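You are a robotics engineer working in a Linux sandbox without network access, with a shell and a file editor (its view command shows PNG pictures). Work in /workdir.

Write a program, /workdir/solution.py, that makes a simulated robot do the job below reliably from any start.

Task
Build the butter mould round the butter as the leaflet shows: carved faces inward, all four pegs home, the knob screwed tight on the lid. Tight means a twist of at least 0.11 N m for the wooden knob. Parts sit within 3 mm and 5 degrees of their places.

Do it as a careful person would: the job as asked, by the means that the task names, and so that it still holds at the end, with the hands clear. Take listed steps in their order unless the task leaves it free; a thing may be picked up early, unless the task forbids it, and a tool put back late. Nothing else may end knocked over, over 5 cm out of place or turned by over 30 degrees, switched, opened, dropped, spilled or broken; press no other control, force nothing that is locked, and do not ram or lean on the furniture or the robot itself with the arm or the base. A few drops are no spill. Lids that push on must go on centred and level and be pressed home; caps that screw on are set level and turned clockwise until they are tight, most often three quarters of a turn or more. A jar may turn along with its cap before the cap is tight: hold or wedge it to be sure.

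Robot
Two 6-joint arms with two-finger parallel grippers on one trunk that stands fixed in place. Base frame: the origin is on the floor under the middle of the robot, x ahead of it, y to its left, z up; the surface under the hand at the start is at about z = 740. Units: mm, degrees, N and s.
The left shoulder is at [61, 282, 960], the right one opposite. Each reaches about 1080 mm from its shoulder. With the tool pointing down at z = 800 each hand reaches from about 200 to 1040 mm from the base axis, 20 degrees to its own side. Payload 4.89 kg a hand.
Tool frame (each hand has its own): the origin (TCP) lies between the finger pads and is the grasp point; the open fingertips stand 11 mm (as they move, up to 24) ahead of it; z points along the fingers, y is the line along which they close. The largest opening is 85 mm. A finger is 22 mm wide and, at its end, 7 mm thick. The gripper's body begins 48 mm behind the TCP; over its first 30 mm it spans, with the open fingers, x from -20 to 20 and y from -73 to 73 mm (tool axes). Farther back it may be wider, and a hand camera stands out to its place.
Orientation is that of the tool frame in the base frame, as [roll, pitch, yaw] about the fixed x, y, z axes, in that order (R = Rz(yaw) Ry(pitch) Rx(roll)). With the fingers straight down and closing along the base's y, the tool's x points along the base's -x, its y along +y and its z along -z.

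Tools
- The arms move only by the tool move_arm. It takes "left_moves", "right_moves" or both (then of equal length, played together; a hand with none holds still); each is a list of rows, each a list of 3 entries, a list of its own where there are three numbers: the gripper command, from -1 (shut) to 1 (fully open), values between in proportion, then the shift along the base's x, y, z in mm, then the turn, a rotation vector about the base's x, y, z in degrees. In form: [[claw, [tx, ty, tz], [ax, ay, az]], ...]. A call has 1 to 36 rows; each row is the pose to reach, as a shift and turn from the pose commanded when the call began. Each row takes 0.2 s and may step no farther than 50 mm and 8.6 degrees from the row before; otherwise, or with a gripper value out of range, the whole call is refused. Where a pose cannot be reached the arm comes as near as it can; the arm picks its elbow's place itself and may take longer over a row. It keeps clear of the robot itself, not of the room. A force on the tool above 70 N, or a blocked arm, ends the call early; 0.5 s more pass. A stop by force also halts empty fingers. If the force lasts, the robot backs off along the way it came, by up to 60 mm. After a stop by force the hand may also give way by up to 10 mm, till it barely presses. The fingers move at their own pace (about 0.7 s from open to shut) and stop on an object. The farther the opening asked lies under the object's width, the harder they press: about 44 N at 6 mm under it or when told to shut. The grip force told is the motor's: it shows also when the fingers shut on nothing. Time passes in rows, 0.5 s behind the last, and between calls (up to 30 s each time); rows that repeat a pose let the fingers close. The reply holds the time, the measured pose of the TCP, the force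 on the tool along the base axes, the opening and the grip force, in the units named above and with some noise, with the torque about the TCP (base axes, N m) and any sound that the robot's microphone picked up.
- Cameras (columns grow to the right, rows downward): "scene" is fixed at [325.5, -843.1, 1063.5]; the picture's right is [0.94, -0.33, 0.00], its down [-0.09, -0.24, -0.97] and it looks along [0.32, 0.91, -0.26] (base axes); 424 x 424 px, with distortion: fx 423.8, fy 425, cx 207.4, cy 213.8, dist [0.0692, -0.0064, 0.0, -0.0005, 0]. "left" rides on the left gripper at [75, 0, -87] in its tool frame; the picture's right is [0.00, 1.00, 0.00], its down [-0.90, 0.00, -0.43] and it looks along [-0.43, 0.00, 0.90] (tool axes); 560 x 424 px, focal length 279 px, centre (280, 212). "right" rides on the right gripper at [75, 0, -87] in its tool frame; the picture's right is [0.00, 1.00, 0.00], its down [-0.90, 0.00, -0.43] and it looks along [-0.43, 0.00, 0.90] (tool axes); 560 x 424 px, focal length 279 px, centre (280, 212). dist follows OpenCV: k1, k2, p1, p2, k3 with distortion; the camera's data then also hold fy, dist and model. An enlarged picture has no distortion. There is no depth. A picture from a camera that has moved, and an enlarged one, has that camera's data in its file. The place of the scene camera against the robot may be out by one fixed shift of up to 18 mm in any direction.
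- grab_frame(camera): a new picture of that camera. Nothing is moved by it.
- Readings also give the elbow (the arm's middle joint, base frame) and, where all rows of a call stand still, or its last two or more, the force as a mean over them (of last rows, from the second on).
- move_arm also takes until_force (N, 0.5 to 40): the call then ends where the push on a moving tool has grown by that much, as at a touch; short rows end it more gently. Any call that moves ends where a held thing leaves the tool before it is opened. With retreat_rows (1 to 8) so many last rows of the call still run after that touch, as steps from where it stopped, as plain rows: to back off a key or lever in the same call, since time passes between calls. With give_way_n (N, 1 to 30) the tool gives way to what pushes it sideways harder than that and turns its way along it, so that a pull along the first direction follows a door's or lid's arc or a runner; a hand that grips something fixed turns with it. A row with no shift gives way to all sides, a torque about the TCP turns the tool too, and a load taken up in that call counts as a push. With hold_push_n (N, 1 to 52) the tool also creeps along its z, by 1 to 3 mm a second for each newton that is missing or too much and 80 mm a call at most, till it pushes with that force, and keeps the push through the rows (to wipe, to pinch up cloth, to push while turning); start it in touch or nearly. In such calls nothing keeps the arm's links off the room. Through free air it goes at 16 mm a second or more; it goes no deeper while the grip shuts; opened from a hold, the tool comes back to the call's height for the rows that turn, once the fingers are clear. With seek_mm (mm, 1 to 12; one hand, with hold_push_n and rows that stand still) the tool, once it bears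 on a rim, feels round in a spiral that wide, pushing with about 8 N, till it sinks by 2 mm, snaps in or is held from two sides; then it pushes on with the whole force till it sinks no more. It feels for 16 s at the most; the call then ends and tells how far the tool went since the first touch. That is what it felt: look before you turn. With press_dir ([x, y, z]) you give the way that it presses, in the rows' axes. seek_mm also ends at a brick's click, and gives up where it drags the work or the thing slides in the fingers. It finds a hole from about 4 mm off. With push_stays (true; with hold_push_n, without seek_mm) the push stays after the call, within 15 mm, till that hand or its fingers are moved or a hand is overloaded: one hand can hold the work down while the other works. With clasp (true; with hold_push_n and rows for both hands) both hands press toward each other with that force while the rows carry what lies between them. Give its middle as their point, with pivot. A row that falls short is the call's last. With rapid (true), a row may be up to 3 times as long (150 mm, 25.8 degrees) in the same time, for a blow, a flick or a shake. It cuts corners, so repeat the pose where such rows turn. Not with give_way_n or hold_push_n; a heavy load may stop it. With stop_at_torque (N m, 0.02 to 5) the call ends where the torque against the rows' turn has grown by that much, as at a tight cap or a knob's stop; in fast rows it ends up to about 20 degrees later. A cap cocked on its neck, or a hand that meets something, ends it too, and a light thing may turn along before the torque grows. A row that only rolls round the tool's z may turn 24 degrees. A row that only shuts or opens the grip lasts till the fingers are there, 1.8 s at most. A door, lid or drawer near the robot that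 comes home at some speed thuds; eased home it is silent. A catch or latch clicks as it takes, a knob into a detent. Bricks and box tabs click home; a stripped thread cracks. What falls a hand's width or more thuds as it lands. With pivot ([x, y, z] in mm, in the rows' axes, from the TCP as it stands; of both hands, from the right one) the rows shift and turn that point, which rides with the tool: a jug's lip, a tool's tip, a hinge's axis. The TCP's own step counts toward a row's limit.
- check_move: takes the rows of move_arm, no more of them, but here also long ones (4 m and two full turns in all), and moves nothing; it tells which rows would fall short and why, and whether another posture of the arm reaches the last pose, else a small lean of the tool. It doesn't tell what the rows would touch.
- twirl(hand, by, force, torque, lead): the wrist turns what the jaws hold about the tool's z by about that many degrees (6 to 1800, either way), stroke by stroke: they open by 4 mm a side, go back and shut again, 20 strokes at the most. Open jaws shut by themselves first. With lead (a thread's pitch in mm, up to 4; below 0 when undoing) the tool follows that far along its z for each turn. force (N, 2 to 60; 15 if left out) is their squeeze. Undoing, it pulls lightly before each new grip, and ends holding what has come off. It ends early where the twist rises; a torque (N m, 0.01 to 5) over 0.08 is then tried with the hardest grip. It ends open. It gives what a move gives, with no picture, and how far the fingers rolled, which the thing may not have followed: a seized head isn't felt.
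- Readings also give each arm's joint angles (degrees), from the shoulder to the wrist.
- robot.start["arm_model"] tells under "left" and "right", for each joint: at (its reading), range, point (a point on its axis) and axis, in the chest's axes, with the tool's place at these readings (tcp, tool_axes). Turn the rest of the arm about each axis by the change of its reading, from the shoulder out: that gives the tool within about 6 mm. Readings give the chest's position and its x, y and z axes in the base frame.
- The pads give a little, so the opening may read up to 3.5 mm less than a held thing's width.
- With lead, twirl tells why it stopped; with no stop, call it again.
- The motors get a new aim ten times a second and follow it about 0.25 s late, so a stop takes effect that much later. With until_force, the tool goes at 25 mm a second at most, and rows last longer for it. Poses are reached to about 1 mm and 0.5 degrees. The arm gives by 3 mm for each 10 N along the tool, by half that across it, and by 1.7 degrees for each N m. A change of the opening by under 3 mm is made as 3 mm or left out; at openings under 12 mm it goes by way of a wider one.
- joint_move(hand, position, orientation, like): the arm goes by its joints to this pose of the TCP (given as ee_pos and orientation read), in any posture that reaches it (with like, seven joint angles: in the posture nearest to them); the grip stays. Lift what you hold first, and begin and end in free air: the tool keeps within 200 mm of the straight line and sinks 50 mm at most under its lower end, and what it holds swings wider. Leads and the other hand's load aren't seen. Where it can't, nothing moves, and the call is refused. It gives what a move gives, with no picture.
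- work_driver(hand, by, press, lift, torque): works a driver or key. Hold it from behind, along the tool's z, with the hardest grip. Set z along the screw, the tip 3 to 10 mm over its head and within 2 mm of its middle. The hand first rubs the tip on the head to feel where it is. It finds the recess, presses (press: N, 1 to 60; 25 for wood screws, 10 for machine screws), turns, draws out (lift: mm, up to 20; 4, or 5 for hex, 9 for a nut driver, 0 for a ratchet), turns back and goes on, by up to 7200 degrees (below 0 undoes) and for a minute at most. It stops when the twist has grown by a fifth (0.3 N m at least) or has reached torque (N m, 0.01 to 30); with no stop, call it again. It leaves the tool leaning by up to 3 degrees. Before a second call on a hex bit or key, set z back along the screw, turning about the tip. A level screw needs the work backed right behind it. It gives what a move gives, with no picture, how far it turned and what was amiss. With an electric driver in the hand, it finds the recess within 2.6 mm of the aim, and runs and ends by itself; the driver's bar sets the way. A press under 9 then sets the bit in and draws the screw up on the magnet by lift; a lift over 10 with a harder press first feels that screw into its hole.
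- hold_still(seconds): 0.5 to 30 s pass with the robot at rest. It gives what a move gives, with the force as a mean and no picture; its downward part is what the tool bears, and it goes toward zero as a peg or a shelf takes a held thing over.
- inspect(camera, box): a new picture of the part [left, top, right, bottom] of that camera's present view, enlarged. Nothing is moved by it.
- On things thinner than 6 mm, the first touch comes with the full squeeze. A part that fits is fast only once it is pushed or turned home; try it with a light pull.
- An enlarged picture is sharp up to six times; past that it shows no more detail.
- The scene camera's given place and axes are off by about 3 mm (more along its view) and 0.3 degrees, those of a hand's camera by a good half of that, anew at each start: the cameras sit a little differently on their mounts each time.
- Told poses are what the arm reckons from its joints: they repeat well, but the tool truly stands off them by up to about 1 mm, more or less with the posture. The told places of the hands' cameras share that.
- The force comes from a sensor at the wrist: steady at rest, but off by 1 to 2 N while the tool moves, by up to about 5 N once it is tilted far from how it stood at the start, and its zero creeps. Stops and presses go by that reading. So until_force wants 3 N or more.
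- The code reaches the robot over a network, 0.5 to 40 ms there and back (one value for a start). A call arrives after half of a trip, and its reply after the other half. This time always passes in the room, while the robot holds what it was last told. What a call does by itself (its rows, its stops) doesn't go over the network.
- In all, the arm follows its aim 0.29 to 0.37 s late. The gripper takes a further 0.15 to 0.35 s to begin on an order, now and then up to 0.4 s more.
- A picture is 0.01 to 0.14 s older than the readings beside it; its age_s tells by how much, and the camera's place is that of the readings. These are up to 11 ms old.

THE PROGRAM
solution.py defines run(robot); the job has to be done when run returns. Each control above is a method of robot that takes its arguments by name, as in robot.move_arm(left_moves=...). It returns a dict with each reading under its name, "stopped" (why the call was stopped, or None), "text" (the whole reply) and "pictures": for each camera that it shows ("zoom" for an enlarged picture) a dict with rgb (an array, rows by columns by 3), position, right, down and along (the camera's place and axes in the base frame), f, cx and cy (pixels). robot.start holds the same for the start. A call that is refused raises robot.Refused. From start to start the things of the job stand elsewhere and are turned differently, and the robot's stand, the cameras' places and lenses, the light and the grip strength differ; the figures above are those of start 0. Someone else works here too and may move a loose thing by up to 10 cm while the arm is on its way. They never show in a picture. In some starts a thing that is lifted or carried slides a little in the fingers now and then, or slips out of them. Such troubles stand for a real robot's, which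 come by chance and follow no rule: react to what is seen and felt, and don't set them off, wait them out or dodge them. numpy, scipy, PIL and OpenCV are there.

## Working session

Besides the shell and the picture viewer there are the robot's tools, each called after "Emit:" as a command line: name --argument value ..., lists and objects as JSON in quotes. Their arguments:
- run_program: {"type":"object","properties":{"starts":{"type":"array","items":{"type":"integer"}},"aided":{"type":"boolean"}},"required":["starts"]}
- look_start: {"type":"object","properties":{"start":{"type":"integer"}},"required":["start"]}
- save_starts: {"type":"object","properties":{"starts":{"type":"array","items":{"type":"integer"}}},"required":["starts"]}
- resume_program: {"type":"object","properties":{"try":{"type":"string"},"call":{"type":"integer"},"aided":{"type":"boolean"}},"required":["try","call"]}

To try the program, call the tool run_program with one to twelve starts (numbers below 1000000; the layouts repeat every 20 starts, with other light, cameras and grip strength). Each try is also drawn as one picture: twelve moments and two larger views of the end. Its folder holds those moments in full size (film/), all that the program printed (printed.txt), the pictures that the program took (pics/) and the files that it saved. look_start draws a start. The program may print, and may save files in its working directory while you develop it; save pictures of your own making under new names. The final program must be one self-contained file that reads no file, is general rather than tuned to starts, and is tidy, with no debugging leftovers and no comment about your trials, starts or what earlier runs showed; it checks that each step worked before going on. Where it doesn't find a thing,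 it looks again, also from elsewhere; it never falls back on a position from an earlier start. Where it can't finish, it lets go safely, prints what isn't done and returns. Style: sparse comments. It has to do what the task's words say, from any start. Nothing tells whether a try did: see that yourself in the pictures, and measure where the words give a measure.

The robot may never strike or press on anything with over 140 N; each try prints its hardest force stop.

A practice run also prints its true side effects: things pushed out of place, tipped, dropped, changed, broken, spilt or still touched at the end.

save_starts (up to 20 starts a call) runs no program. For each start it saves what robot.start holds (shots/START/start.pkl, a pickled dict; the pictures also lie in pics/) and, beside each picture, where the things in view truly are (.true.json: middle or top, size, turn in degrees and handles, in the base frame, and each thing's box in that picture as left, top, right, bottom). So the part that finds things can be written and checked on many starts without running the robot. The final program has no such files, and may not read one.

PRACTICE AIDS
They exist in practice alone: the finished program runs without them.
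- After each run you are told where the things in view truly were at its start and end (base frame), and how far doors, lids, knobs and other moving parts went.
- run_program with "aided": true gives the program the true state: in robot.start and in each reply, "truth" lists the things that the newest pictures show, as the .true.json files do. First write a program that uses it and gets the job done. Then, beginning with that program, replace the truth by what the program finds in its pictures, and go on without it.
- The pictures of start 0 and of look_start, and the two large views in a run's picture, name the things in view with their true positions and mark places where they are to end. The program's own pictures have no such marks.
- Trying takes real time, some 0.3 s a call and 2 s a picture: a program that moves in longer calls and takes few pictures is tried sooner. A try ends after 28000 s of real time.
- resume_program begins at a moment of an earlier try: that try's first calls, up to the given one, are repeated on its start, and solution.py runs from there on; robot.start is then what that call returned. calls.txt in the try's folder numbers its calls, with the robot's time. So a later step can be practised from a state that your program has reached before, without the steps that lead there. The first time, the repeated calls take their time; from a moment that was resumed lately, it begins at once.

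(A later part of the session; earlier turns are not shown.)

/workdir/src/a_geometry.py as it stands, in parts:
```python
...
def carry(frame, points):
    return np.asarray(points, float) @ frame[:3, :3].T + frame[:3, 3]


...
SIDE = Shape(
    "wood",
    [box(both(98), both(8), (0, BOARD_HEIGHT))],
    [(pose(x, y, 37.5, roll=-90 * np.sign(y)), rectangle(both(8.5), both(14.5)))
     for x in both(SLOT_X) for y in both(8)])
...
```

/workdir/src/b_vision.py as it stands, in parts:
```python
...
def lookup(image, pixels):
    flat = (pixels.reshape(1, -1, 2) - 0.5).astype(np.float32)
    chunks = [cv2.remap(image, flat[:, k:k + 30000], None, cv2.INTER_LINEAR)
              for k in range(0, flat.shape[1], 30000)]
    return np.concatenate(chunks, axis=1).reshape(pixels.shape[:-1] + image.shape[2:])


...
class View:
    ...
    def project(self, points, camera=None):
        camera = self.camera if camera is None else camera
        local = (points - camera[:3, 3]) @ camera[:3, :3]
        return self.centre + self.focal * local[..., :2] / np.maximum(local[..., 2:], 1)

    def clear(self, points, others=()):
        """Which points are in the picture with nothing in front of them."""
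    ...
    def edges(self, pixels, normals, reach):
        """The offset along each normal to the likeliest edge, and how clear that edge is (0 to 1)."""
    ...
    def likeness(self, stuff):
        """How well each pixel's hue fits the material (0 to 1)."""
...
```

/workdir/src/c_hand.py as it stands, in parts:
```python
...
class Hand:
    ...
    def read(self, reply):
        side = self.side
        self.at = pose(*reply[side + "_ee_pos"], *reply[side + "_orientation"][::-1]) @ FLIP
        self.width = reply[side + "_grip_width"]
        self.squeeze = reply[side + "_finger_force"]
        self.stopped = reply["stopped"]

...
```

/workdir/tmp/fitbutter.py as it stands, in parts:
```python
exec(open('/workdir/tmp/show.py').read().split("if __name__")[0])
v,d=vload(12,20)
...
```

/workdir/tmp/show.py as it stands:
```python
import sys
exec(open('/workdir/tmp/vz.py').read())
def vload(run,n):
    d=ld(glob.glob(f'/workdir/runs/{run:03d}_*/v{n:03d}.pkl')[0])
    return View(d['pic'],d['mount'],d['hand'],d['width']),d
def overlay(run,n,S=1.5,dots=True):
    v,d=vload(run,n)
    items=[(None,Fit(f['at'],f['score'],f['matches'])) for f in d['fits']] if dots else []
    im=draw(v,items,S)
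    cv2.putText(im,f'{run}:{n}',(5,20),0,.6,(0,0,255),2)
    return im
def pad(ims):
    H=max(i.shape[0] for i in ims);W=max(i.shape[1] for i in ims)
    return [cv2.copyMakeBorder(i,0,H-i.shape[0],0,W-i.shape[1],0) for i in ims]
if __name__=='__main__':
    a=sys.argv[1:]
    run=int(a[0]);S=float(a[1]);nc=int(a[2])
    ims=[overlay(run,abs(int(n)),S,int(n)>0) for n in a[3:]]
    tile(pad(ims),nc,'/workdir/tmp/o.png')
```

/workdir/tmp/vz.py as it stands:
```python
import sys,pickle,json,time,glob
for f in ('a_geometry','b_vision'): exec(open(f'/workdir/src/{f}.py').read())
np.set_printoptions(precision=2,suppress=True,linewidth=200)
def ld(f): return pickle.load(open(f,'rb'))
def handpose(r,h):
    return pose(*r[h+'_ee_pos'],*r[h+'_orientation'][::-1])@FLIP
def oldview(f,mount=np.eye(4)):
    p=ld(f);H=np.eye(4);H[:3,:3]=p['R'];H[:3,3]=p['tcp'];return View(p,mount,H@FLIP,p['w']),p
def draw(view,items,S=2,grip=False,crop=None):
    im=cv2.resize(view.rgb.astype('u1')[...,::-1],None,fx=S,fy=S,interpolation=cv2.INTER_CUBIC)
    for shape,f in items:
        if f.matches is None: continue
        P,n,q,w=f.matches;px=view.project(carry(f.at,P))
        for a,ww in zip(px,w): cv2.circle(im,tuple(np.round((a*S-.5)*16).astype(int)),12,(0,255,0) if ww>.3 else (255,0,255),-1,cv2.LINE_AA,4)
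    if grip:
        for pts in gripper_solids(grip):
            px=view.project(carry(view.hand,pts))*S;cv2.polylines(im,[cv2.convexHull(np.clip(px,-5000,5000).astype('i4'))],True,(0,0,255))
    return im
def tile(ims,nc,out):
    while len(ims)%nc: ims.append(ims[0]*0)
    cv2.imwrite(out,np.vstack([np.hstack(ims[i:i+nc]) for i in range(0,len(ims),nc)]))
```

```bash
cd /workdir; cut -c1-200 runs/019_start2/printed.txt | sed -n 22,185p
```

```text
    calib [0.2 1.5 0.2] [-0.25, -0.02, -0.01] [726.7  19.7 740.  171.9   0. ] rms 0.22
> add_end right 1 t=38 call 21 real 101
> fetch right t=38 call 21 real 101
  view 10 t=43 call 24 right at [ 500.2 -279.9 1080.1    0.1    0.2] w 85.2 f 279
    detect END 0.86/263@615,-245 0.86/273@667,-266 0.44/285@747,-222
  view 11 t=49 call 27 right at [ 615.6 -245.6  873.1   67.6    0.2] w 31.9 f 416
    fit END    0.86/161 d [ 0.6  0.5  0.   0.   0.  -0.1] err [0.6 0.4 0.5] yaw 0.4 tilt 0
    feel short 0.6  off [ 0.5 -0.1  0.3] F [0.3, -0.1, 0.5] call 29
  view 12 t=60 call 35 right at [660.2  29.5 859.7  82.3   0.1] w 16.1 f 279
    fit END    0.87/129 d [-0.1 -0.2  0.3 -0.  -0.6  0.1] err [-0.1  0.7 -0.1] yaw 0.2 tilt 0
    fit BED    0.79/372 d [-0.5 -0.6  0.   0.   0.  -0.2] err [1.3 0.3 0. ] yaw -0.3 tilt 0
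    feel short 0.2  off [ 0.  -0.1  0.1] F [-0.3, 0.0, -0.2] call 37
    feel short 3.4  off [-0.2 -0.4  3.4] F [-1.7, -1.2, 6.6] call 38
> review right t=69 call 40 real 206
  view 13 t=74 call 44 right at [727.4  20.2 955.   -8.2   0. ] w 85.2 f 279
    fit BED    0.90/406 d [0.5 0.7 0.  0.  0.  0.2] err [ 0.6 -0.4  0. ] yaw -0.1 tilt 0
    fit END    0.91/177 d [-0.  -0.2  0.   0.   0.  -0. ] err [-0.6  0.4 -0.5] yaw -0.2 tilt 0
    end +1 [68.  -0.2 -0. ]
> add_end right -1 t=74 call 44 real 223
> fetch right t=74 call 44 real 223
  view 14 t=80 call 48 right at [ 667.4 -266.4  873.1   67.5    0.1] w 31.9 f 416
    fit END    0.89/161 d [ 0.8  0.4  0.   0.   0.  -0.1] err [0.3 0.  0.5] yaw 0.4 tilt 0
    feel short 0.5  off [ 0.   0.5 -0.1] F [0.2, 0.0, 0.6] call 50
  view 15 t=92 call 56 right at [793.8   9.9 859.1  81.9   0.2] w 16.1 f 279
    fit END    0.84/120 d [-0.3  0.3  0.9  0.1 -0.2 -0.1] err [-0.4  0.3  0.5] yaw -0.3 tilt 0
    fit BED    0.80/302 d [ 0.8 -0.6  0.   0.   0.  -0.2] err [-0.   0.4  0. ] yaw -0.3 tilt 0
    feel short 0.2  off [ 0.2 -0.1 -0. ] F [0.3, -0.4, -0.1] call 58
    feel short 3.7  off [ 0.5 -0.2  3.7] F [0.1, -0.6, 5.5] call 59
> review right t=100 call 61 real 300
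  view 16 t=106 call 65 right at [725.9  20.6 955.1  -8.3   0. ] w 85.2 f 279
    fit BED    0.92/344 d [-1.   0.5  0.   0.   0.   0.2] err [ 0.8 -0.3  0. ] yaw -0.1 tilt 0
    fit END    0.91/177 d [-0.   0.1  0.   0.   0.  -0.1] err [-0.4  0.4 -0.5] yaw -0.2 tilt 0
    fit END    0.82/259 d [-0.5 -0.5  0.   0.   0.  -0.1] err [ 0.8 -0.4 -0.5] yaw -0.1 tilt 0
    end +1 [67.9 -0.2 -0.1] end -1 [-68.5  -0.5  -0.1]
> add_butter left t=111 call 67 real 327
> fetch left t=111 call 67 real 327
  view 17 t=113 call 69 left at [ 500.   279.8 1080.3    0.2    0.1] w 85.2 f 279
    detect BUTTER 0.91/100@616,226 0.26/107@703,268
  view 18 t=120 call 72 left at [616.2 226.5 849.4 -96.3   0.2] w 66.5 f 484
    fit BUTTER 0.65/88 d [0.3 1.5 0.  0.  0.  0.9] err [-0.7 -0.2  0.5] yaw 0.4 tilt 0
    feel short 0.6  off [ 0.4  0.4 -0.2] F [-0.5, -0.4, 0.4] call 74
  view 19 t=152 call 94 left at [727.   19.9 894.7  -8.2   0. ] w 49.2 f 279
    fit BUTTER 0.89/67 d [-0.1 -0.5 -2.2 -0.   0.3  0.1] err [-0.  -1.1 -2. ] yaw 0.1 tilt 0
    fit BED    0.88/120 d [0.6 1.  0.  0.  0.  0.2] err [ 0.1 -1.2  0. ] yaw 0.1 tilt 0
    feel short 0.5  off [ 0.3  0.3 -0.1] F [-0.2, -0.1, -2.1] call 96
    feel short 0.9 STOP off [0.2 0.4 0.9] F [-0.1, -0.3, -1.4] call 97
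> review left t=163 call 99 real 459
  view 20 t=165 call 101 left at [726.3  18.9 954.8  -7.7   0. ] w 85.2 f 279
    fit BED    0.92/139 d [ 0.  -0.2  0.   0.   0.  -0. ] err [ 0.1 -1.   0. ] yaw 0.1 tilt 0
    fit END    0.89/188 d [-0.6 -0.   0.   0.   0.  -0. ] err [-0.6 -0.6 -0.5] yaw -0.0 tilt 0
    fit END    0.87/237 d [-0.2  0.2  0.   0.   0.  -0. ] err [ 0.3 -1.1 -0.5] yaw 0.0 tilt 0
    fit BUTTER 0.90/72 d [-0.9 -0.5  0.   0.   0.  -0.1] err [ 1.1 -0.6 -0.5] yaw -0.0 tilt 0
    end +1 [67.4 -0.2 -0.1] end -1 [-68.7  -0.4  -0.1] butter [-0.9 -0.5 -0.1]
> add_side left 1 t=165 call 101 real 465
> fetch left t=165 call 101 real 465
  view 21 t=170 call 104 left at [ 500.   279.8 1080.     0.1    0.1] w 85.2 f 279
    detect SIDE 0.85/210@718,309 0.68/218@773,303
  view 22 t=176 call 107 left at [628.6 318.7 938.2  -5.7   0.1] w 85.2 f 583
    fit CARVED_FACE 0.71/248 d [ 0.2 -0.1 -0.1  0.   0.  -0.1] 
  view 23 t=182 call 111 left at [715.9 290.3 873.   84.3   0.3] w 31.6 f 279
    fit SIDE   0.94/63 d [ 0.7  0.1  0.   0.   0.  -0. ] err [ 0.1 -1.   0.5] yaw 0.1 tilt 0
    feel short 0.4  off [-0.2  0.3  0. ] F [-0.5, -0.2, 0.6] call 113
  view 24 t=194 call 119 left at [695.7 -59.6 913.   -7.5   0.4] w 16.1 f 279
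    fit SIDE   0.86/36 d [ 0.2 -0.5  0.1  0.   0.4  0.2] err [-0.7 -1.   0.3] yaw 0.6 tilt 0
    fit BED    0.76/116 d [ 0.1 -0.2  0.   0.   0.  -0.1] err [ 0.  -0.8  0. ] yaw 0.0 tilt 0
    fit END    0.81/224 d [-0.1 -0.6  0.   0.   0.   0. ] err [-0.5  0.4 -0.5] yaw -0.1 tilt 0
    fit END    0.85/96 d [-0.4 -1.1  0.   0.   0.  -0.1] err [ 0.7  0.1 -0.5] yaw -0.1 tilt 0
    feel short 0.6  off [ 0.5  0.1 -0.2] F [0.5, -0.5, -0.5] call 121
    feel short 3.0 STOP off [0.4 0.2 3. ] F [0.0, -0.2, 0.1] call 122
    feel short 0.7  off [ 0.6 -0.2 -0. ] F [-1.7, -0.7, -0.2] call 123
> review left t=208 call 125 real 576
  view 25 t=212 call 129 left at [726.1  19.4 954.8  -8.    0.3] w 85.2 f 279
    fit BED    0.90/135 d [-0.2  0.3  0.   0.   0.   0.1] err [ 0.2 -1.1  0. ] yaw 0.1 tilt 0
    fit END    0.91/144 d [0.6 0.4 0.  0.  0.  1. ] err [ 0.1 -1.4 -0.5] yaw -0.0 tilt 0
    fit END    0.91/178 d [0.4 0.8 0.  0.  0.  1.1] err [ 0.4 -0.9 -0.5] yaw -0.0 tilt 0
    fit BUTTER 0.90/73 d [ 0.   0.1 -0.   0.   0.  -0. ] err [ 1.2 -0.8 -0.5] yaw -0.1 tilt 0
    fit SIDE   0.70/123 d [-0.8  0.5  0.   0.   0.  -0. ] err [-0.5 -1.4 -0.5] yaw 0.1 tilt 0
    end +1 [67.8 -0.4  0.9] end -1 [-68.7  -0.7   0.9] butter [-0.9 -0.4 -0.2] side +1 [-1.3 57.7 -0. ]
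> push_side left 1 t=212 call 129 real 588
    feel short 0.3  off [ 0.  -0.1  0.2] F [0.1, -0.2, 0.4] call 133
    feel short 2.7 STOP off [ 0.2 -0.1  2.7] F [0.2, -0.1, 0.9] call 134
    feel short 0.4  off [ 0.3  0.1 -0.3] F [-0.5, -0.9, 0.0] call 136
    feel short 0.8  off [ 0.4 -0.6 -0.2] F [-0.8, -2.3, 0.1] call 137
> review left t=232 call 138 real 635
  view 26 t=238 call 142 left at [726.2  19.4 954.8  -7.8   0.1] w 85.2 f 279
    fit BED    0.91/136 d [ 0.2  0.   0.   0.   0.  -0. ] err [ 0.1 -1.1  0. ] yaw 0.0 tilt 0
    fit END    0.86/161 d [-0.1 -0.3  0.   0.   0.   0.1] err [ 0.  -1.1 -0.5] yaw 0.0 tilt 0
    fit END    0.87/203 d [-0.1 -0.1  0.   0.   0.   0.2] err [ 0.3 -0.9 -0.5] yaw 0.1 tilt 0
    fit BUTTER 0.93/73 d [-0.1 -0.4  0.   0.   0.   0.2] err [ 1.2 -0.4 -0.5] yaw 0.0 tilt 0
    fit SIDE   0.85/83 d [-0.  -0.2  0.   0.   0.  -0. ] err [-0.6 -0.8 -0.5] yaw 0.0 tilt 0
    end +1 [67.8 -0.6  1. ] end -1 [-68.8  -0.7   1.1] butter [-1.  -0.8  0. ] side +1 [-1.3 35.8 -0. ]
> add_side left -1 t=238 call 142 real 651
> fetch left t=238 call 142 real 651
  view 27 t=243 call 146 left at [684.5 313.  938.3  -6.2   0.2] w 85.2 f 583
    fit CARVED_FACE 0.67/248 d [0.4 0.  0.1 0.  0.  0.1] 
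  view 28 t=250 call 150 left at [775.7 323.8 872.8 -95.8   0.3] w 31.6 f 279
    fit SIDE   0.94/63 d [ 0.6 -0.2  0.   0.   0.   0.1] err [-0.7 -0.7  0.5] yaw 0.1 tilt 0
    feel short 0.1  off [-0.1 -0.   0. ] F [0.2, -0.2, 0.5] call 152
  view 29 t=262 call 158 left at [718.3 104.6 913.3  -8.2   0.4] w 16.1 f 279
    fit SIDE   0.44/38 d [-0.6 -0.1 -0.4  0.  -0.1 -0.1] err [-0.6 -0.2 -0.9] yaw -0.3 tilt 0
    fit SIDE   0.57/47 d [ -5.6  -0.2 -11.4   0.   -3.1  -0. ] err [ -3.9   0.1 -10.7] yaw -0.3 tilt 0
    fit BED    0.81/87 d [-0.4  0.4  0.   0.   0.  -0. ] err [ 0.4 -1.6  0. ] yaw 0.0 tilt 0
    fit END    0.82/162 d [ 0.   0.1 -0.   0.   0.   0.1] err [ 0.4 -1.6 -0.5] yaw 0.2 tilt 0
    fit END    0.79/32 d [ 0.1  1.   0.   0.   0.  -0.1] err [ 0.5 -2.4 -0.5] yaw 0.0 tilt 0
  view 30 t=264 call 160 left at [724.9 103.5 924.4  -7.6   3.2] w 16.1 f 279
    fit SIDE   0.57/47 d [ 1.  -0.   0.4  0.   0.1 -0.1] err [ -2.6   0.3 -10.1] yaw 0.3 tilt 3
    fit SIDE   0.57/47 d [ 1.  -0.   1.2 -0.   0.1 -0. ] err [-2.5  0.3 -9.2] yaw 0.3 tilt 3
    fit BED    0.82/108 d [ 0.2 -0.2  0.   0.   0.   0. ] err [ 0.3 -1.3  0. ] yaw 0.1 tilt 0
    fit END    0.86/125 d [ 0.1  0.1  0.   0.   0.  -0.1] err [ 0.1 -1.5 -0.5] yaw 0.1 tilt 0
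    fit END    0.74/42 d [ 0.1  0.4 -0.   0.   0.  -0.2] err [ 0.2 -2.4 -0.5] yaw -0.1 tilt 0
    feel short 0.3  off [ 0.2 -0.   0.2] F [0.4, -0.3, -1.0] call 162
    feel short 0.2  off [ 0.1 -0.1 -0.1] F [0.1, -0.5, -0.6] call 163
    feel short 0.4  off [-0.   0.2  0.4] F [0.4, 1.0, -1.0] call 164
> review left t=277 call 166 real 785
  view 31 t=282 call 170 left at [726.5  18.6 955.1  -7.8   0. ] w 85.2 f 279
    fit BED    0.84/132 d [ 0.2 -0.2  0.   0.   0.   0. ] err [ 0.1 -1.1  0. ] yaw 0.1 tilt 0
    fit END    0.55/120 d [ 0.2  0.5  0.   0.   0.  -0.5] err [ 2.7 20.2 -0.5] yaw -0.4 tilt 0
    fit END    0.50/154 d [ 0.   1.8  0.   0.   0.  -0.1] err [ 2.8 17.  -0.5] yaw -0.2 tilt 0
    fit BUTTER 0.87/79 d [ 0.1  0.2  0.   0.   0.  -0.1] err [ 1.1 -0.6 -0.5] yaw -0.0 tilt 0
    fit SIDE   0.53/79 d [-0.7 -4.5  0.   0.   0.  -0.3] err [ 4.8 24.6 -0.5] yaw -0.2 tilt 0
    fit SIDE   0.84/117 d [2.1 0.2 0.  0.  0.  0.4] err [-0.3 -0.4 -0.5] yaw 0.5 tilt 0
    end +1 [68.1  0.   0.6] end -1 [-68.7   2.4   0.8] butter [-0.9 -0.6 -0.1] side +1 [-2.  31.3 -0.3] side -1 [  -2.5  -58.6 -179.6]
Trying again: side -1 is not in its place
> add_side left -1 t=284 call 171 real 800
> fetch left t=284 call 171 real 800
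  view 32 t=286 call 173 left at [ 499.8  279.6 1080.5    0.1    0.1] w 85.2 f 279
    detect SIDE 0.47/208@707,327 0.42/205@695,273 0.38/179@690,119
  view 33 t=290 call 175 left at [ 700.1  280.2 1079.6    0.1    0.1] w 85.2 f 279
    detect SIDE 0.63/158@737,68
  view 34 t=294 call 177 left at [ 819.6  399.8 1080.     0.1    0.1] w 85.2 f 279
    detect SIDE 0.58/87@718,296 0.39/221@878,120 0.37/181@762,89 0.33/219@1090,362 0.32/191@1093,485
  view 35 t=299 call 179 left at [ 560.    20.  1080.2    0.1    0.1] w 85.2 f 279
    detect SIDE 0.66/141@743,79 0.49/193@706,84 0.30/235@674,279
  view 36 t=304 call 181 left at [ 560.5  500.  1080.2    0.1    0.1] w 85.2 f 279
    detect SIDE 0.49/224@704,312 0.47/199@709,359 0.39/40@788,282 0.10/32@796,723
  view 37 t=308 call 183 left at [ 450.   419.6 1039.6   70.     0.2] w 85.2 f 279
    detect SIDE 0.44/168@687,292 0.30/190@172,473 0.30/212@487,670 0.08/180@649,345
  view 38 t=312 call 185 left at [ 620.1  419.8 1039.7   70.     0.1] w 85.2 f 279
    detect SIDE 0.57/99@693,291 0.50/116@739,286 0.47/167@744,341 0.23/212@657,670 0.17/146@684,347
  view 39 t=316 call 187 left at [ 780.2  420.1 1039.8   70.     0.1] w 85.2 f 279
    detect SIDE 0.33/169@1093,460 0.26/213@817,670
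  view 40 t=320 call 189 left at [ 449.8  160.5 1040.2   70.     0.1] w 85.2 f 279
    detect SIDE 0.50/89@678,86 0.42/76@306,402 0.23/152@583,60
  view 41 t=324 call 191 left at [ 620.3  160.  1040.1   70.     0.1] w 85.2 f 279
    detect SIDE 0.72/88@727,77 0.50/220@742,289 0.22/203@680,290
  view 42 t=328 call 193 left at [ 779.6  159.8 1039.7   70.     0.1] w 85.2 f 279
    detect SIDE 0.85/78@740,74 0.64/96@772,289 0.38/85@732,39
  view 43 t=333 call 196 left at [682.7 299.1 937.9  -5.8   0.2] w 85.2 f 583
    fit CARVED_FACE 0.46/248 d [ 0.1  0.1 -0.3  0.   0.   0.1] 
  view 44 t=339 call 200 left at [774.6 309.2 872.8 -96.1   0.2] w 32.4 f 279
    fit SIDE   0.55/63 d [-2.1 -1.8  0.   0.   0.   0. ] err [ 33.5 214.6 -14.5] yaw -88.0 tilt 0
    feel short 0.6  off [-0.2 -0.6  0. ] F [-0.3, 0.1, 0.7] call 202
Trying again: the fingers missed the carved side
> add_side left -1 t=347 call 205 real 969
> fetch left t=347 call 205 real 969
  view 45 t=351 call 207 left at [ 500.4  280.1 1080.2    0.     0.1] w 85.2 f 279
    detect SIDE 0.49/210@722,273 0.48/212@720,330 0.32/186@690,120 0.12/198@651,277
  view 46 t=354 call 209 left at [ 699.7  280.2 1080.     0.     0.1] w 85.2 f 279
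    detect SIDE 0.62/159@737,68
  view 47 t=358 call 211 left at [ 819.4  400.1 1079.8    0.     0.1] w 85.2 f 279
    detect SIDE 0.59/87@718,296 0.41/225@879,120 0.41/154@751,84 0.34/203@1091,474 0.31/182@767,120 0.30/190@1091,317
  view 48 t=363 call 213 left at [ 560.1   20.1 1080.2    0.     0.1] w 85.2 f 279
    detect SIDE 0.64/141@743,79 0.46/240@711,282 0.42/194@699,87 0.21/236@668,286
  view 49 t=368 call 215 left at [ 559.9  500.4 1080.1    0.     0.2] w 85.2 f 279
```

View /workdir/runs/019_start2/film.png

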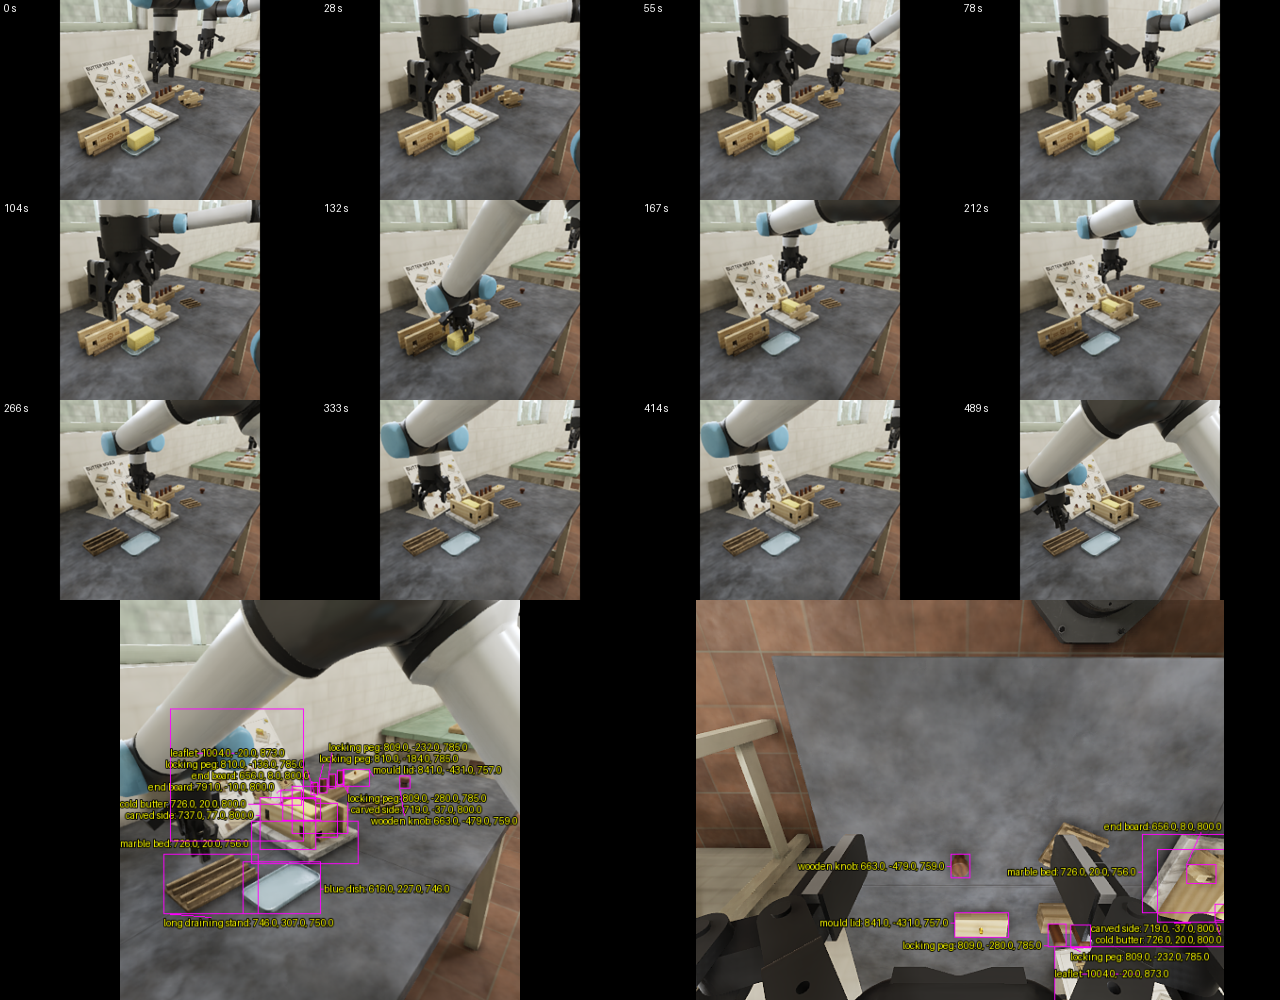

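```bash
cd /workdir; sed -i "s#glob.glob(f'/workdir/runs/{run:03d}_\*/v{n:03d}.pkl')\[0\]#glob.glob(f'/workdir/runs/{run}/v{n:03d}.pkl')[0]#; s#run=int(a\[0\])#run=a[0]#" tmp/show.py; python3 tmp/show.py 019_start2 1.6 2 24 -29 29 30; grep -n "fit BED    0.80/149" -B3 runs/019_start0/printed.txt | cut -c1-150
```

```text
186-    feel short 0.6  off [-0.5  0.3 -0.1] F [0.3, -0.5, 0.1] call 206
187-  view 38 t=359 call 212 right at [671.9 -19.9 929.6  67.9   0.3] w 11.2 f 279
188-    fit PEG    0.78/75 d [ 0.8  0.3 -0.7 -0.  -0.1 -0. ] err [ 0.5  0.6 -1.2] yaw -0.3 tilt 1
189:    fit BED    0.80/149 d [-2.1 -0.   0.   0.   0.   0.1] err [-1.2 -2.1  0. ] yaw -0.3 tilt 0
```

View /workdir/tmp/o.png

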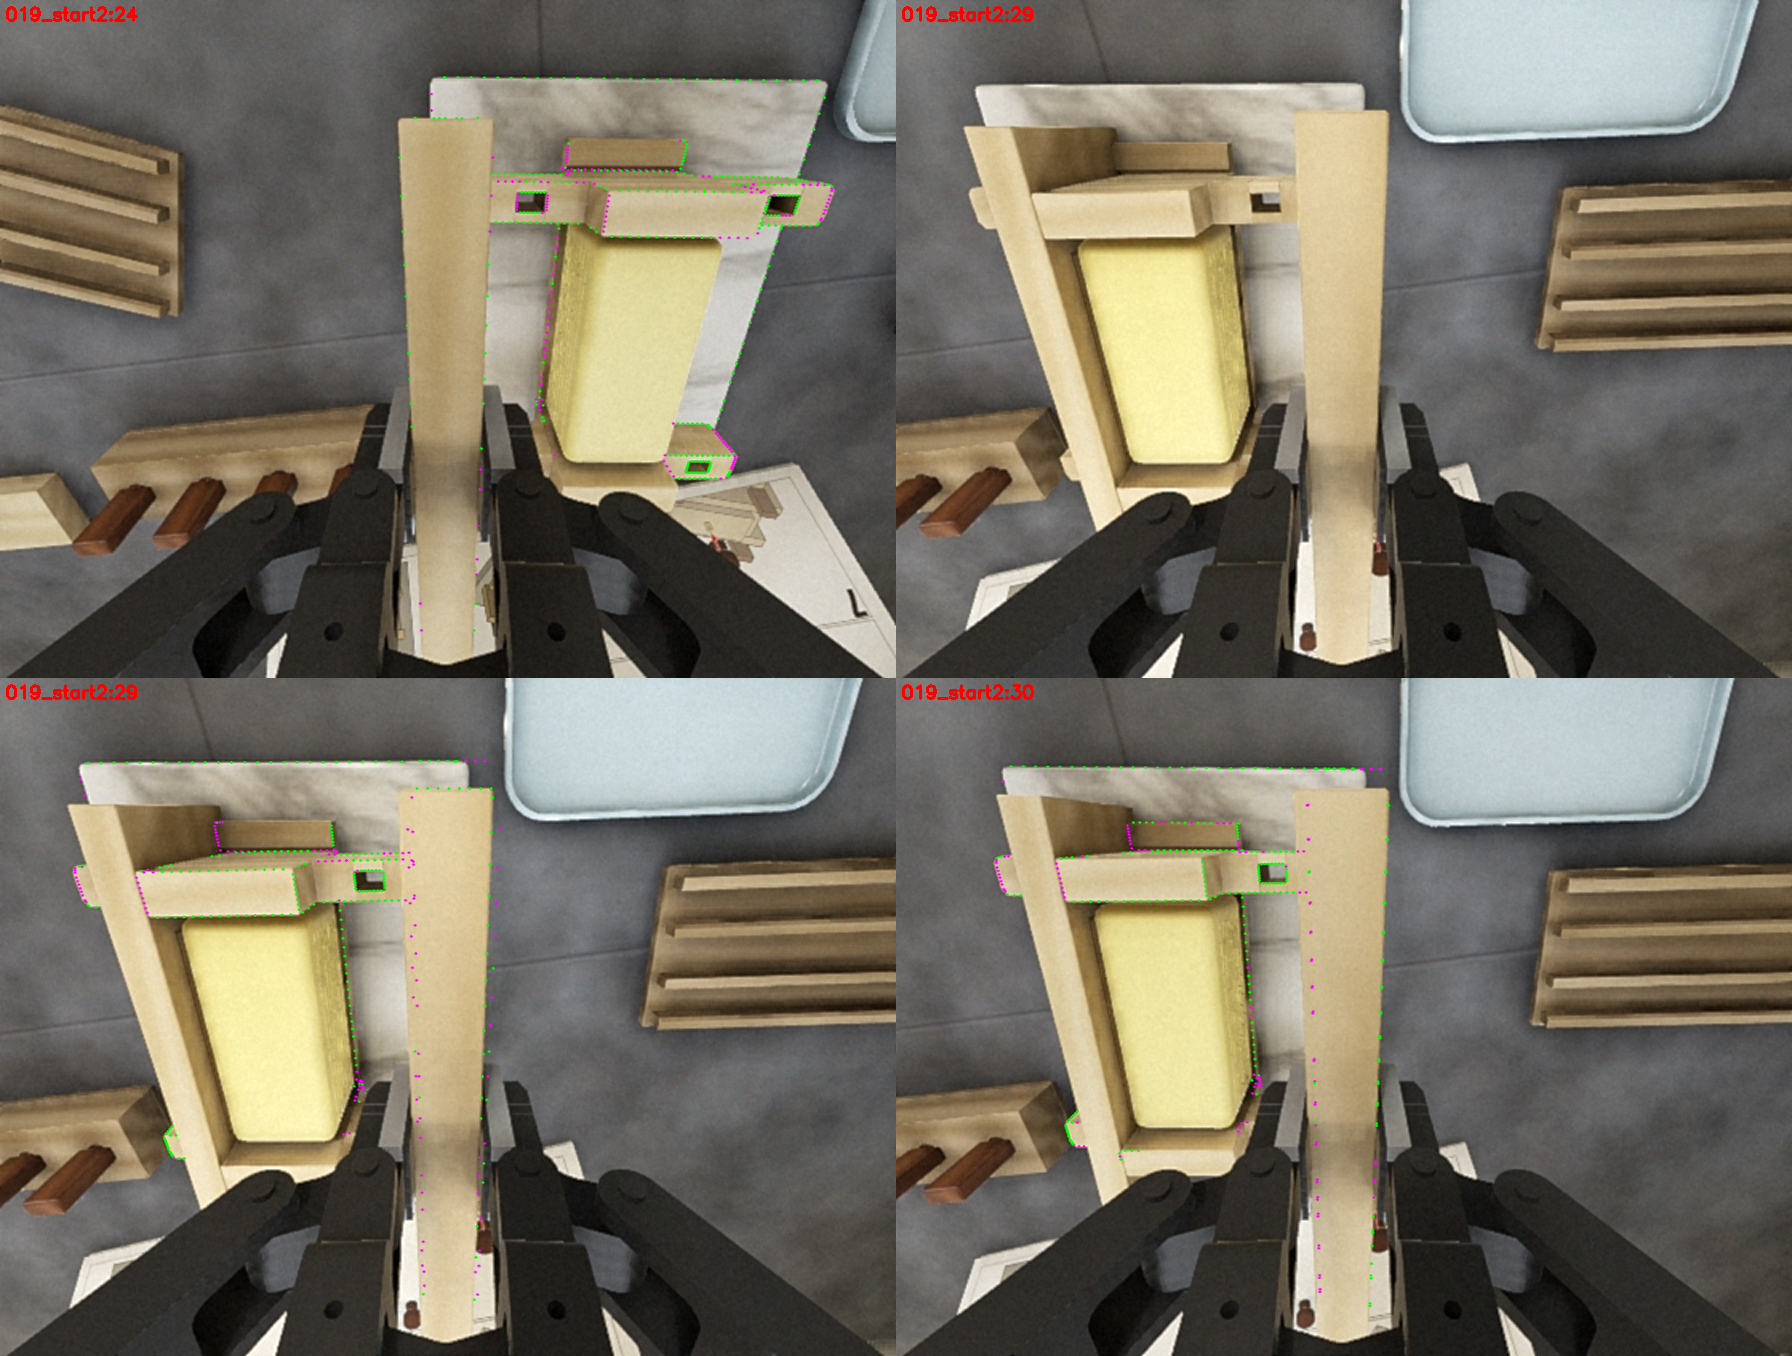

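```bash
cd /workdir; python3 - <<'EOF'
exec(open('/workdir/tmp/show.py').read().split("if __name__")[0])
v,d=vload('019_start2',29);f=d['fits'][0]
P,n,q,w=f['matches']
px=v.project(carry(f['at'],P));off,cl=v.edges(px,n,3)
print(np.c_[px,off,cl].round(1).tolist())
core=carry(f['at'],SIDE.core);core=core[v.clear(core)]
print(lookup(v.likeness('wood'),v.project(core)).mean(), [lookup(h.astype('f4'),v.project(core)).mean() for h in v.hue])
ims=[overlay('019_start0',38,1.6),overlay('019_start3',51,1.6)]
tile(pad(ims),2,'/workdir/tmp/o.png')
EOF
grep -v "^  view" runs/019_start3/printed.txt | cut -c1-200 | sed -n 38,140p
```

```text
[[254.8, 94.5, -1.3, 0.3], [255.6, 118.4, 0.1, 0.0], [256.4, 140.7, -1.1, 0.1], [257.1, 161.5, 0.6, 0.5], [257.7, 181.1, 2.5, 0.2], [258.4, 199.6, 0.4, 0.3], [259.5, 233.3, -0.0, 0.2], [260.0, 248.8, -0.5, 0.3], [260.5, 263.5, -3.2, 1.0], [261.0, 277.4, -3.2, 0.0], [263.6, 357.7, -2.9, 1.0], [264.0, 367.2, -2.5, 1.0], [264.6, 385.1, -2.9, 1.0], [260.6, 69.0, 0.5, 0.9], [267.2, 69.0, -0.5, 0.9], [273.9, 69.0, 0.3, 0.9], [280.5, 69.0, 0.3, 0.9], [287.1, 69.1, 0.0, 0.9], [293.8, 69.1, 0.3, 1.0], [300.4, 69.1, 0.3, 1.0], [307.0, 69.1, -0.4, 1.0], [312.4, 94.7, 2.9, 0.1], [311.3, 118.6, -2.8, 0.0], [310.2, 140.8, 1.1, 0.3], [309.2, 161.7, 3.2, 0.4], [308.3, 181.3, -0.0, 0.8], [307.4, 199.8, -2.8, 0.0], [306.6, 217.1, 1.0, 0.3], [305.8, 233.5, -0.2, 0.9], [305.0, 249.0, 1.3, 1.0], [304.3, 263.7, -0.0, 1.0], [303.0, 290.8, -0.5, 1.0], [302.4, 303.4, -0.1, 1.0], [301.8, 315.4, 0.1, 1.0], [300.8, 337.6, -0.7, 1.0], [299.8, 358.0, -2.1, 1.0], [299.3, 367.5, -2.2, 0.9], [298.5, 385.3, -1.9, 0.9]]
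1.0 [np.float32(0.103414096), np.float32(0.25264522)]
    fit END    0.87/177 d [ 0.2 -0.1  0.   0.   0.  -0.2] err [-0.3 -0.9 -0.5] yaw 0.1 tilt 0
    end +1 [68.4  0.1 -0. ] end -1 [-67.8  -0.1  -0.2]
> add_butter left t=107 call 67 real 310
> fetch left t=107 call 67 real 310
    detect BUTTER 0.73/98@561,194 0.41/106@690,341
    fit BUTTER 0.75/88 d [ 0.3 -0.4  0.   0.   0.   0.2] err [0.7 0.5 0.5] yaw 0.0 tilt 0
    feel short 0.5  off [ 0.1 -0.1 -0.4] F [0.6, -0.3, -0.4] call 74
    fit BUTTER 0.82/70 d [ 1.1 -0.1 -2.3  0.   0.7 -0.1] err [ 2.   1.  -2.5] yaw -0.0 tilt 0
    fit BED    0.84/120 d [1.3 0.7 0.  0.  0.  0.2] err [1.3 0.4 0. ] yaw 0.5 tilt 0
    feel short 0.9  off [ 0.9  0.2 -0.2] F [0.3, 0.1, -2.1] call 90
    feel short 1.3  off [0.9 0.2 0.9] F [0.8, 0.1, -0.1] call 91
> review left t=150 call 93 real 421
    fit BED    0.86/153 d [ 0.1 -0.1  0.   0.   0.   0. ] err [1.4 0.3 0. ] yaw 0.5 tilt 0
    fit END    0.82/236 d [0.  0.5 0.  0.  0.  0.1] err [ 1.4  0.6 -0.5] yaw 0.5 tilt 0
    fit END    0.86/188 d [ 0.4  0.3  0.   0.   0.  -0. ] err [ 1.2  0.1 -0.5] yaw 0.3 tilt 0
    fit BUTTER 0.91/72 d [ 0.8 -0.1  0.   0.   0.   0.5] err [ 2.2  0.4 -0.5] yaw -0.0 tilt 0
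    end +1 [68.5  0.6  0. ] end -1 [-67.4   0.2  -0.2] butter [ 0.8 -0.1  0.5]
> add_side left 1 t=151 call 95 real 426
> fetch left t=151 call 95 real 426
    detect SIDE 0.78/213@749,308 0.78/204@695,296
    fit CARVED_FACE 0.71/248 d [-0.1  0.  -0.1  0.   0.   0.1] 
    fit SIDE   0.94/63 d [0.  0.3 0.  0.  0.  0. ] err [1.4 0.5 0.5] yaw 0.5 tilt 0
    feel short 0.5  off [ 0.1 -0.2 -0.5] F [0.3, 0.7, 0.5] call 107
    fit SIDE   0.86/36 d [ 0.4  0.2 -0.5 -0.   0.2 -0.1] err [ 1.4  1.4 -1.2] yaw 0.4 tilt 1
    fit BED    0.84/116 d [-0.2  0.1  0.   0.   0.   0.1] err [1.2 0.4 0. ] yaw 0.6 tilt 0
    fit END    0.80/98 d [ 0.3 -1.2  0.   0.   0.   0. ] err [ 1.6 -0.3 -0.5] yaw 0.6 tilt 0
    fit END    0.75/223 d [ 0.2 -0.3  0.   0.   0.  -0.2] err [ 1.3 -0.1 -0.5] yaw 0.2 tilt 0
    feel short 0.4  off [ 0.  -0.4  0.1] F [0.2, -0.1, -1.5] call 115
    feel short 2.3 STOP off [ 0.2 -0.4  2.3] F [-0.5, -0.3, 0.9] call 116
    feel short 0.2  off [-0.  -0.2 -0.1] F [0.2, 0.8, -0.5] call 117
> review left t=190 call 119 real 526
    fit BED    0.91/135 d [-0.3 -0.3  0.   0.   0.  -0.1] err [1. 0. 0.] yaw 0.5 tilt 0
    fit END    0.83/178 d [-0.3  1.1  0.   0.   0.  -0.1] err [ 0.9  0.2 -0.5] yaw 0.5 tilt 0
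    fit END    0.89/144 d [-0.1  0.4  0.   0.   0.   0.3] err [ 0.8 -0.1 -0.5] yaw 0.4 tilt 0
    fit BUTTER 0.88/72 d [ 0.   0.1  0.   0.   0.  -0.1] err [ 1.8  0.2 -0.5] yaw -0.1 tilt 0
    fit SIDE   0.72/121 d [-0.1 -0.6  0.   0.   0.   0.6] err [ 0.9  0.3 -0.5] yaw 0.1 tilt 0
    end +1 [68.5  0.5 -0. ] end -1 [-67.4   0.3  -0.1] butter [ 0.8 -0.1  0.4] side +1 [ 0.4 57.3  0.6]
> push_side left 1 t=195 call 123 real 536
    feel short 0.2  off [ 0.1 -0.  -0.2] F [0.8, -0.2, 0.9] call 127
    feel short 3.6 STOP off [0.1 0.2 3.6] F [0.7, -0.3, 1.3] call 128
    feel short 0.4  off [-0.1  0.1 -0.4] F [0.3, 0.4, 0.6] call 130
    feel short 1.8 STOP off [-0.8  1.6 -0.2] F [0.8, 0.3, 0.6] call 131
> review left t=213 call 132 real 578
    fit BED    0.87/151 d [0.3 0.1 0.  0.  0.  0. ] err [1.2 0.2 0. ] yaw 0.5 tilt 0
    fit END    0.80/202 d [-0.1 -1.   0.   0.   0.   0.2] err [ 1.3  0.4 -0.5] yaw 0.7 tilt 0
    fit END    0.83/161 d [-0.2 -0.6  0.   0.   0.   0.2] err [ 1.   0.4 -0.5] yaw 0.6 tilt 0
    fit BUTTER 0.89/72 d [-0.3 -0.5  0.   0.   0.   0.1] err [ 1.9 -0.3 -0.5] yaw -0.0 tilt 0
    fit SIDE   0.84/83 d [-0.4 -0.5  0.   0.   0.   0.2] err [ 1.1  0.1 -0.5] yaw 0.7 tilt 0
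    end +1 [68.4 -0.5  0.2] end -1 [-67.6  -0.3   0.1] butter [ 0.5 -0.6  0.5] side +1 [ 0.  35.5  0.2]
> add_side left -1 t=219 call 136 real 592
> fetch left t=219 call 136 real 592
    fit CARVED_FACE 0.68/248 d [ 0.3  0.  -0.3  0.   0.  -0. ] 
    fit SIDE   0.95/63 d [ 0.3 -0.3  0.   0.   0.  -0.1] err [0.5 0.6 0.5] yaw 0.6 tilt 0
    feel short 0.6  off [ 0.5 -0.1 -0.1] F [0.3, -0.4, 1.1] call 146
    fit SIDE   0.79/37 d [ 1.1 -0.6  0.4  0.  -0.1  0.3] err [1.4 0.4 1. ] yaw -0.1 tilt 0
    fit BED    0.78/83 d [-0.2  0.5  0.   0.   0.  -0. ] err [0.9 0.6 0. ] yaw 0.5 tilt 0
    fit END    0.75/29 d [ 0.1  0.8  0.   0.   0.  -0. ] err [ 0.9  1.5 -0.5] yaw 0.6 tilt 0
    fit END    0.76/158 d [ 0.3 -0.1  0.   0.   0.  -0.2] err [ 1.   0.8 -0.5] yaw 0.4 tilt 0
    feel short 0.6  off [ 0.4 -0.3  0.4] F [0.4, 0.1, -1.1] call 154
    feel short 3.5 STOP off [ 0.4 -0.3  3.5] F [-0.5, -0.3, 1.8] call 155
    feel short 0.4  off [ 0.4 -0.1  0.1] F [0.4, 0.0, -1.7] call 156
> review left t=255 call 158 real 699
    fit BED    0.88/146 d [ 0.1 -0.5  0.   0.   0.   0. ] err [1.1 0.1 0. ] yaw 0.5 tilt 0
    fit END    0.83/144 d [ 0.  -0.8  0.   0.   0.  -0.1] err [ 1.3  0.3 -0.5] yaw 0.5 tilt 0
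    fit END    0.80/119 d [-0.2 -0.2 -0.   0.   0.   0.1] err [ 1.1  0.  -0.5] yaw 0.6 tilt 0
    fit BUTTER 0.89/72 d [ 0.4 -0.2  0.   0.   0.   0.1] err [ 2.2 -0.4 -0.5] yaw 0.0 tilt 0
    fit SIDE   0.83/85 d [ 0.5  0.1  0.   0.   0.  -0.1] err [ 1.5  0.2 -0.5] yaw 0.6 tilt 0
    fit SIDE   0.77/122 d [ 0.   0.5  0.   0.   0.  -0.3] err [ 1.3  0.4 -0.5] yaw 0.2 tilt 0
    end +1 [68.5 -0.5  0. ] end -1 [-67.5  -0.7   0.1] butter [ 1.  -0.8  0.6] side +1 [ 0.6 35.7  0.2] side -1 [  0.5 -59.  179.7]
> push_side left -1 t=259 call 162 real 712
    feel short 0.5  off [ 0.4 -0.2 -0.2] F [0.0, 0.1, -0.2] call 166
    feel short 2.9 STOP off [-0.   0.4  2.9] F [0.2, 0.1, 0.3] call 167
    feel short 0.5  off [-0.3 -0.2  0.3] F [0.7, -0.4, 0.0] call 169
    feel short 1.1  off [-0.1 -1.1 -0.1] F [1.2, -1.6, -0.2] call 170
> review left t=278 call 171 real 765
    fit BED    0.85/141 d [-0.2  0.   0.   0.   0.   0.1] err [0.9 0.1 0. ] yaw 0.6 tilt 0
    fit END    0.78/165 d [-0.1  0.4  0.   0.   0.   0.2] err [ 0.9  0.8 -0.5] yaw 0.8 tilt 0
    fit END    0.84/137 d [-0.1  0.9  0.   0.   0.  -0.1] err [ 0.6  0.8 -0.5] yaw 0.6 tilt 0
    fit BUTTER 0.66/72 d [0.  0.3 0.  0.  0.  0.3] err [ 2.  -0.2 -0.5] yaw 0.4 tilt 0
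    fit SIDE   0.83/82 d [-0.5  0.3  0.   0.   0.  -0. ] err [ 0.7  0.4 -0.5] yaw 0.7 tilt 0
    fit SIDE   0.77/82 d [ 0.4 -0.1  0.   0.   0.  -0. ] err [ 0.2  0.  -0.5] yaw 0.6 tilt 0
    end +1 [68.3 -0.   0.2] end -1 [-67.6   0.2  -0. ] butter [ 1.  -0.5  0.9] side +1 [ 0.  36.   0.1] side -1 [  0.1 -35.9 180. ]
> close_sides left t=284 call 175 real 781
> add_peg right 1 1 t=289 call 177 real 792
> fetch right t=289 call 177 real 792
    detect PEG 0.71/106@765,-275 0.67/106@765,-227 0.58/116@766,-179 0.46/85@551,-404
    fit PEG    0.79/68 d [-0.2  0.8  0.   0.   0.  -3.8] err [-0.1 -0.2  0.5] yaw -0.3 tilt 0
    feel short 0.7  off [-0.3 -0.4 -0.5] F [-0.4, 1.0, 0.5] call 184
    fit PEG    0.64/75 d [-0.1 -0.3  1.  -0.1  0.2  0.1] err [-0.2 -0.4  1.3] yaw -0.3 tilt 1
    fit PEG    0.60/84 d [ 0.8  0.1  3.3 -0.  10.2  0. ] err [-7.2 -1.4  4.4] yaw -0.4 tilt 1
    fit BED    0.95/58 d [-1.1  0.1  0.   0.   0.  -0.3] err [-0.2 -0.   0. ] yaw 0.2 tilt 0
    fit END    0.82/140 d [-0.3  0.   0.   0.   0.  -0.4] err [-0.5  0.2 -0.5] yaw 0.1 tilt 0
    fit SIDE   0.90/36 d [-0.  -0.6  0.   0.   0.  -0.2] err [-0.1 -0.2 -0.5] yaw 0.2 tilt 0
    fit PEG    0.56/85 d [-0.9 -0.1 -1.4 -0.1 -2.   0. ] err [-6.5 -1.   1. ] yaw -0.4 tilt 10
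    fit PEG    0.56/85 d [-0.6 -0.1 -1.7  0.  -1.9  0. ] err [-6.2 -0.9  0.7] yaw -0.4 tilt 10
    fit BED    0.96/39 d [-0.1 -0.1  0.   0.   0.  -0. ] err [-0.3 -0.2  0. ] yaw 0.2 tilt 0
    fit END    0.81/148 d [ 0.2 -0.2  0.   0.   0.   0. ] err [-0.3 -0.1 -0.5] yaw 0.1 tilt 0
    fit SIDE   0.89/36 d [ 0.5 -0.   0.   0.   0.   0.2] err [ 0.4 -0.3 -0.5] yaw 0.4 tilt 0
    feel short 22.0 STOP off [ 0.5  0.6 22. ] F [-0.3, 0.3, 0.5] call 194
    fit PEG    0.55/84 d [-0.3 -0.   0.5  0.  -0.5  0. ] err [-6.7 -0.8  1.4] yaw -0.4 tilt 8
    fit PEG    0.57/82 d [-1.1 -0.   1.2  0.  -1.1  0. ] err [-7.  -0.9  2. ] yaw -0.4 tilt 8
    fit BED    0.94/41 d [0.1 0.2 0.  0.  0.  0. ] err [-0.3  0.   0. ] yaw 0.2 tilt 0
    fit END    0.80/150 d [ 0.  -1.3  0.   0.   0.   0.8] err [-0.  -1.1 -0.5] yaw -0.1 tilt 0
```

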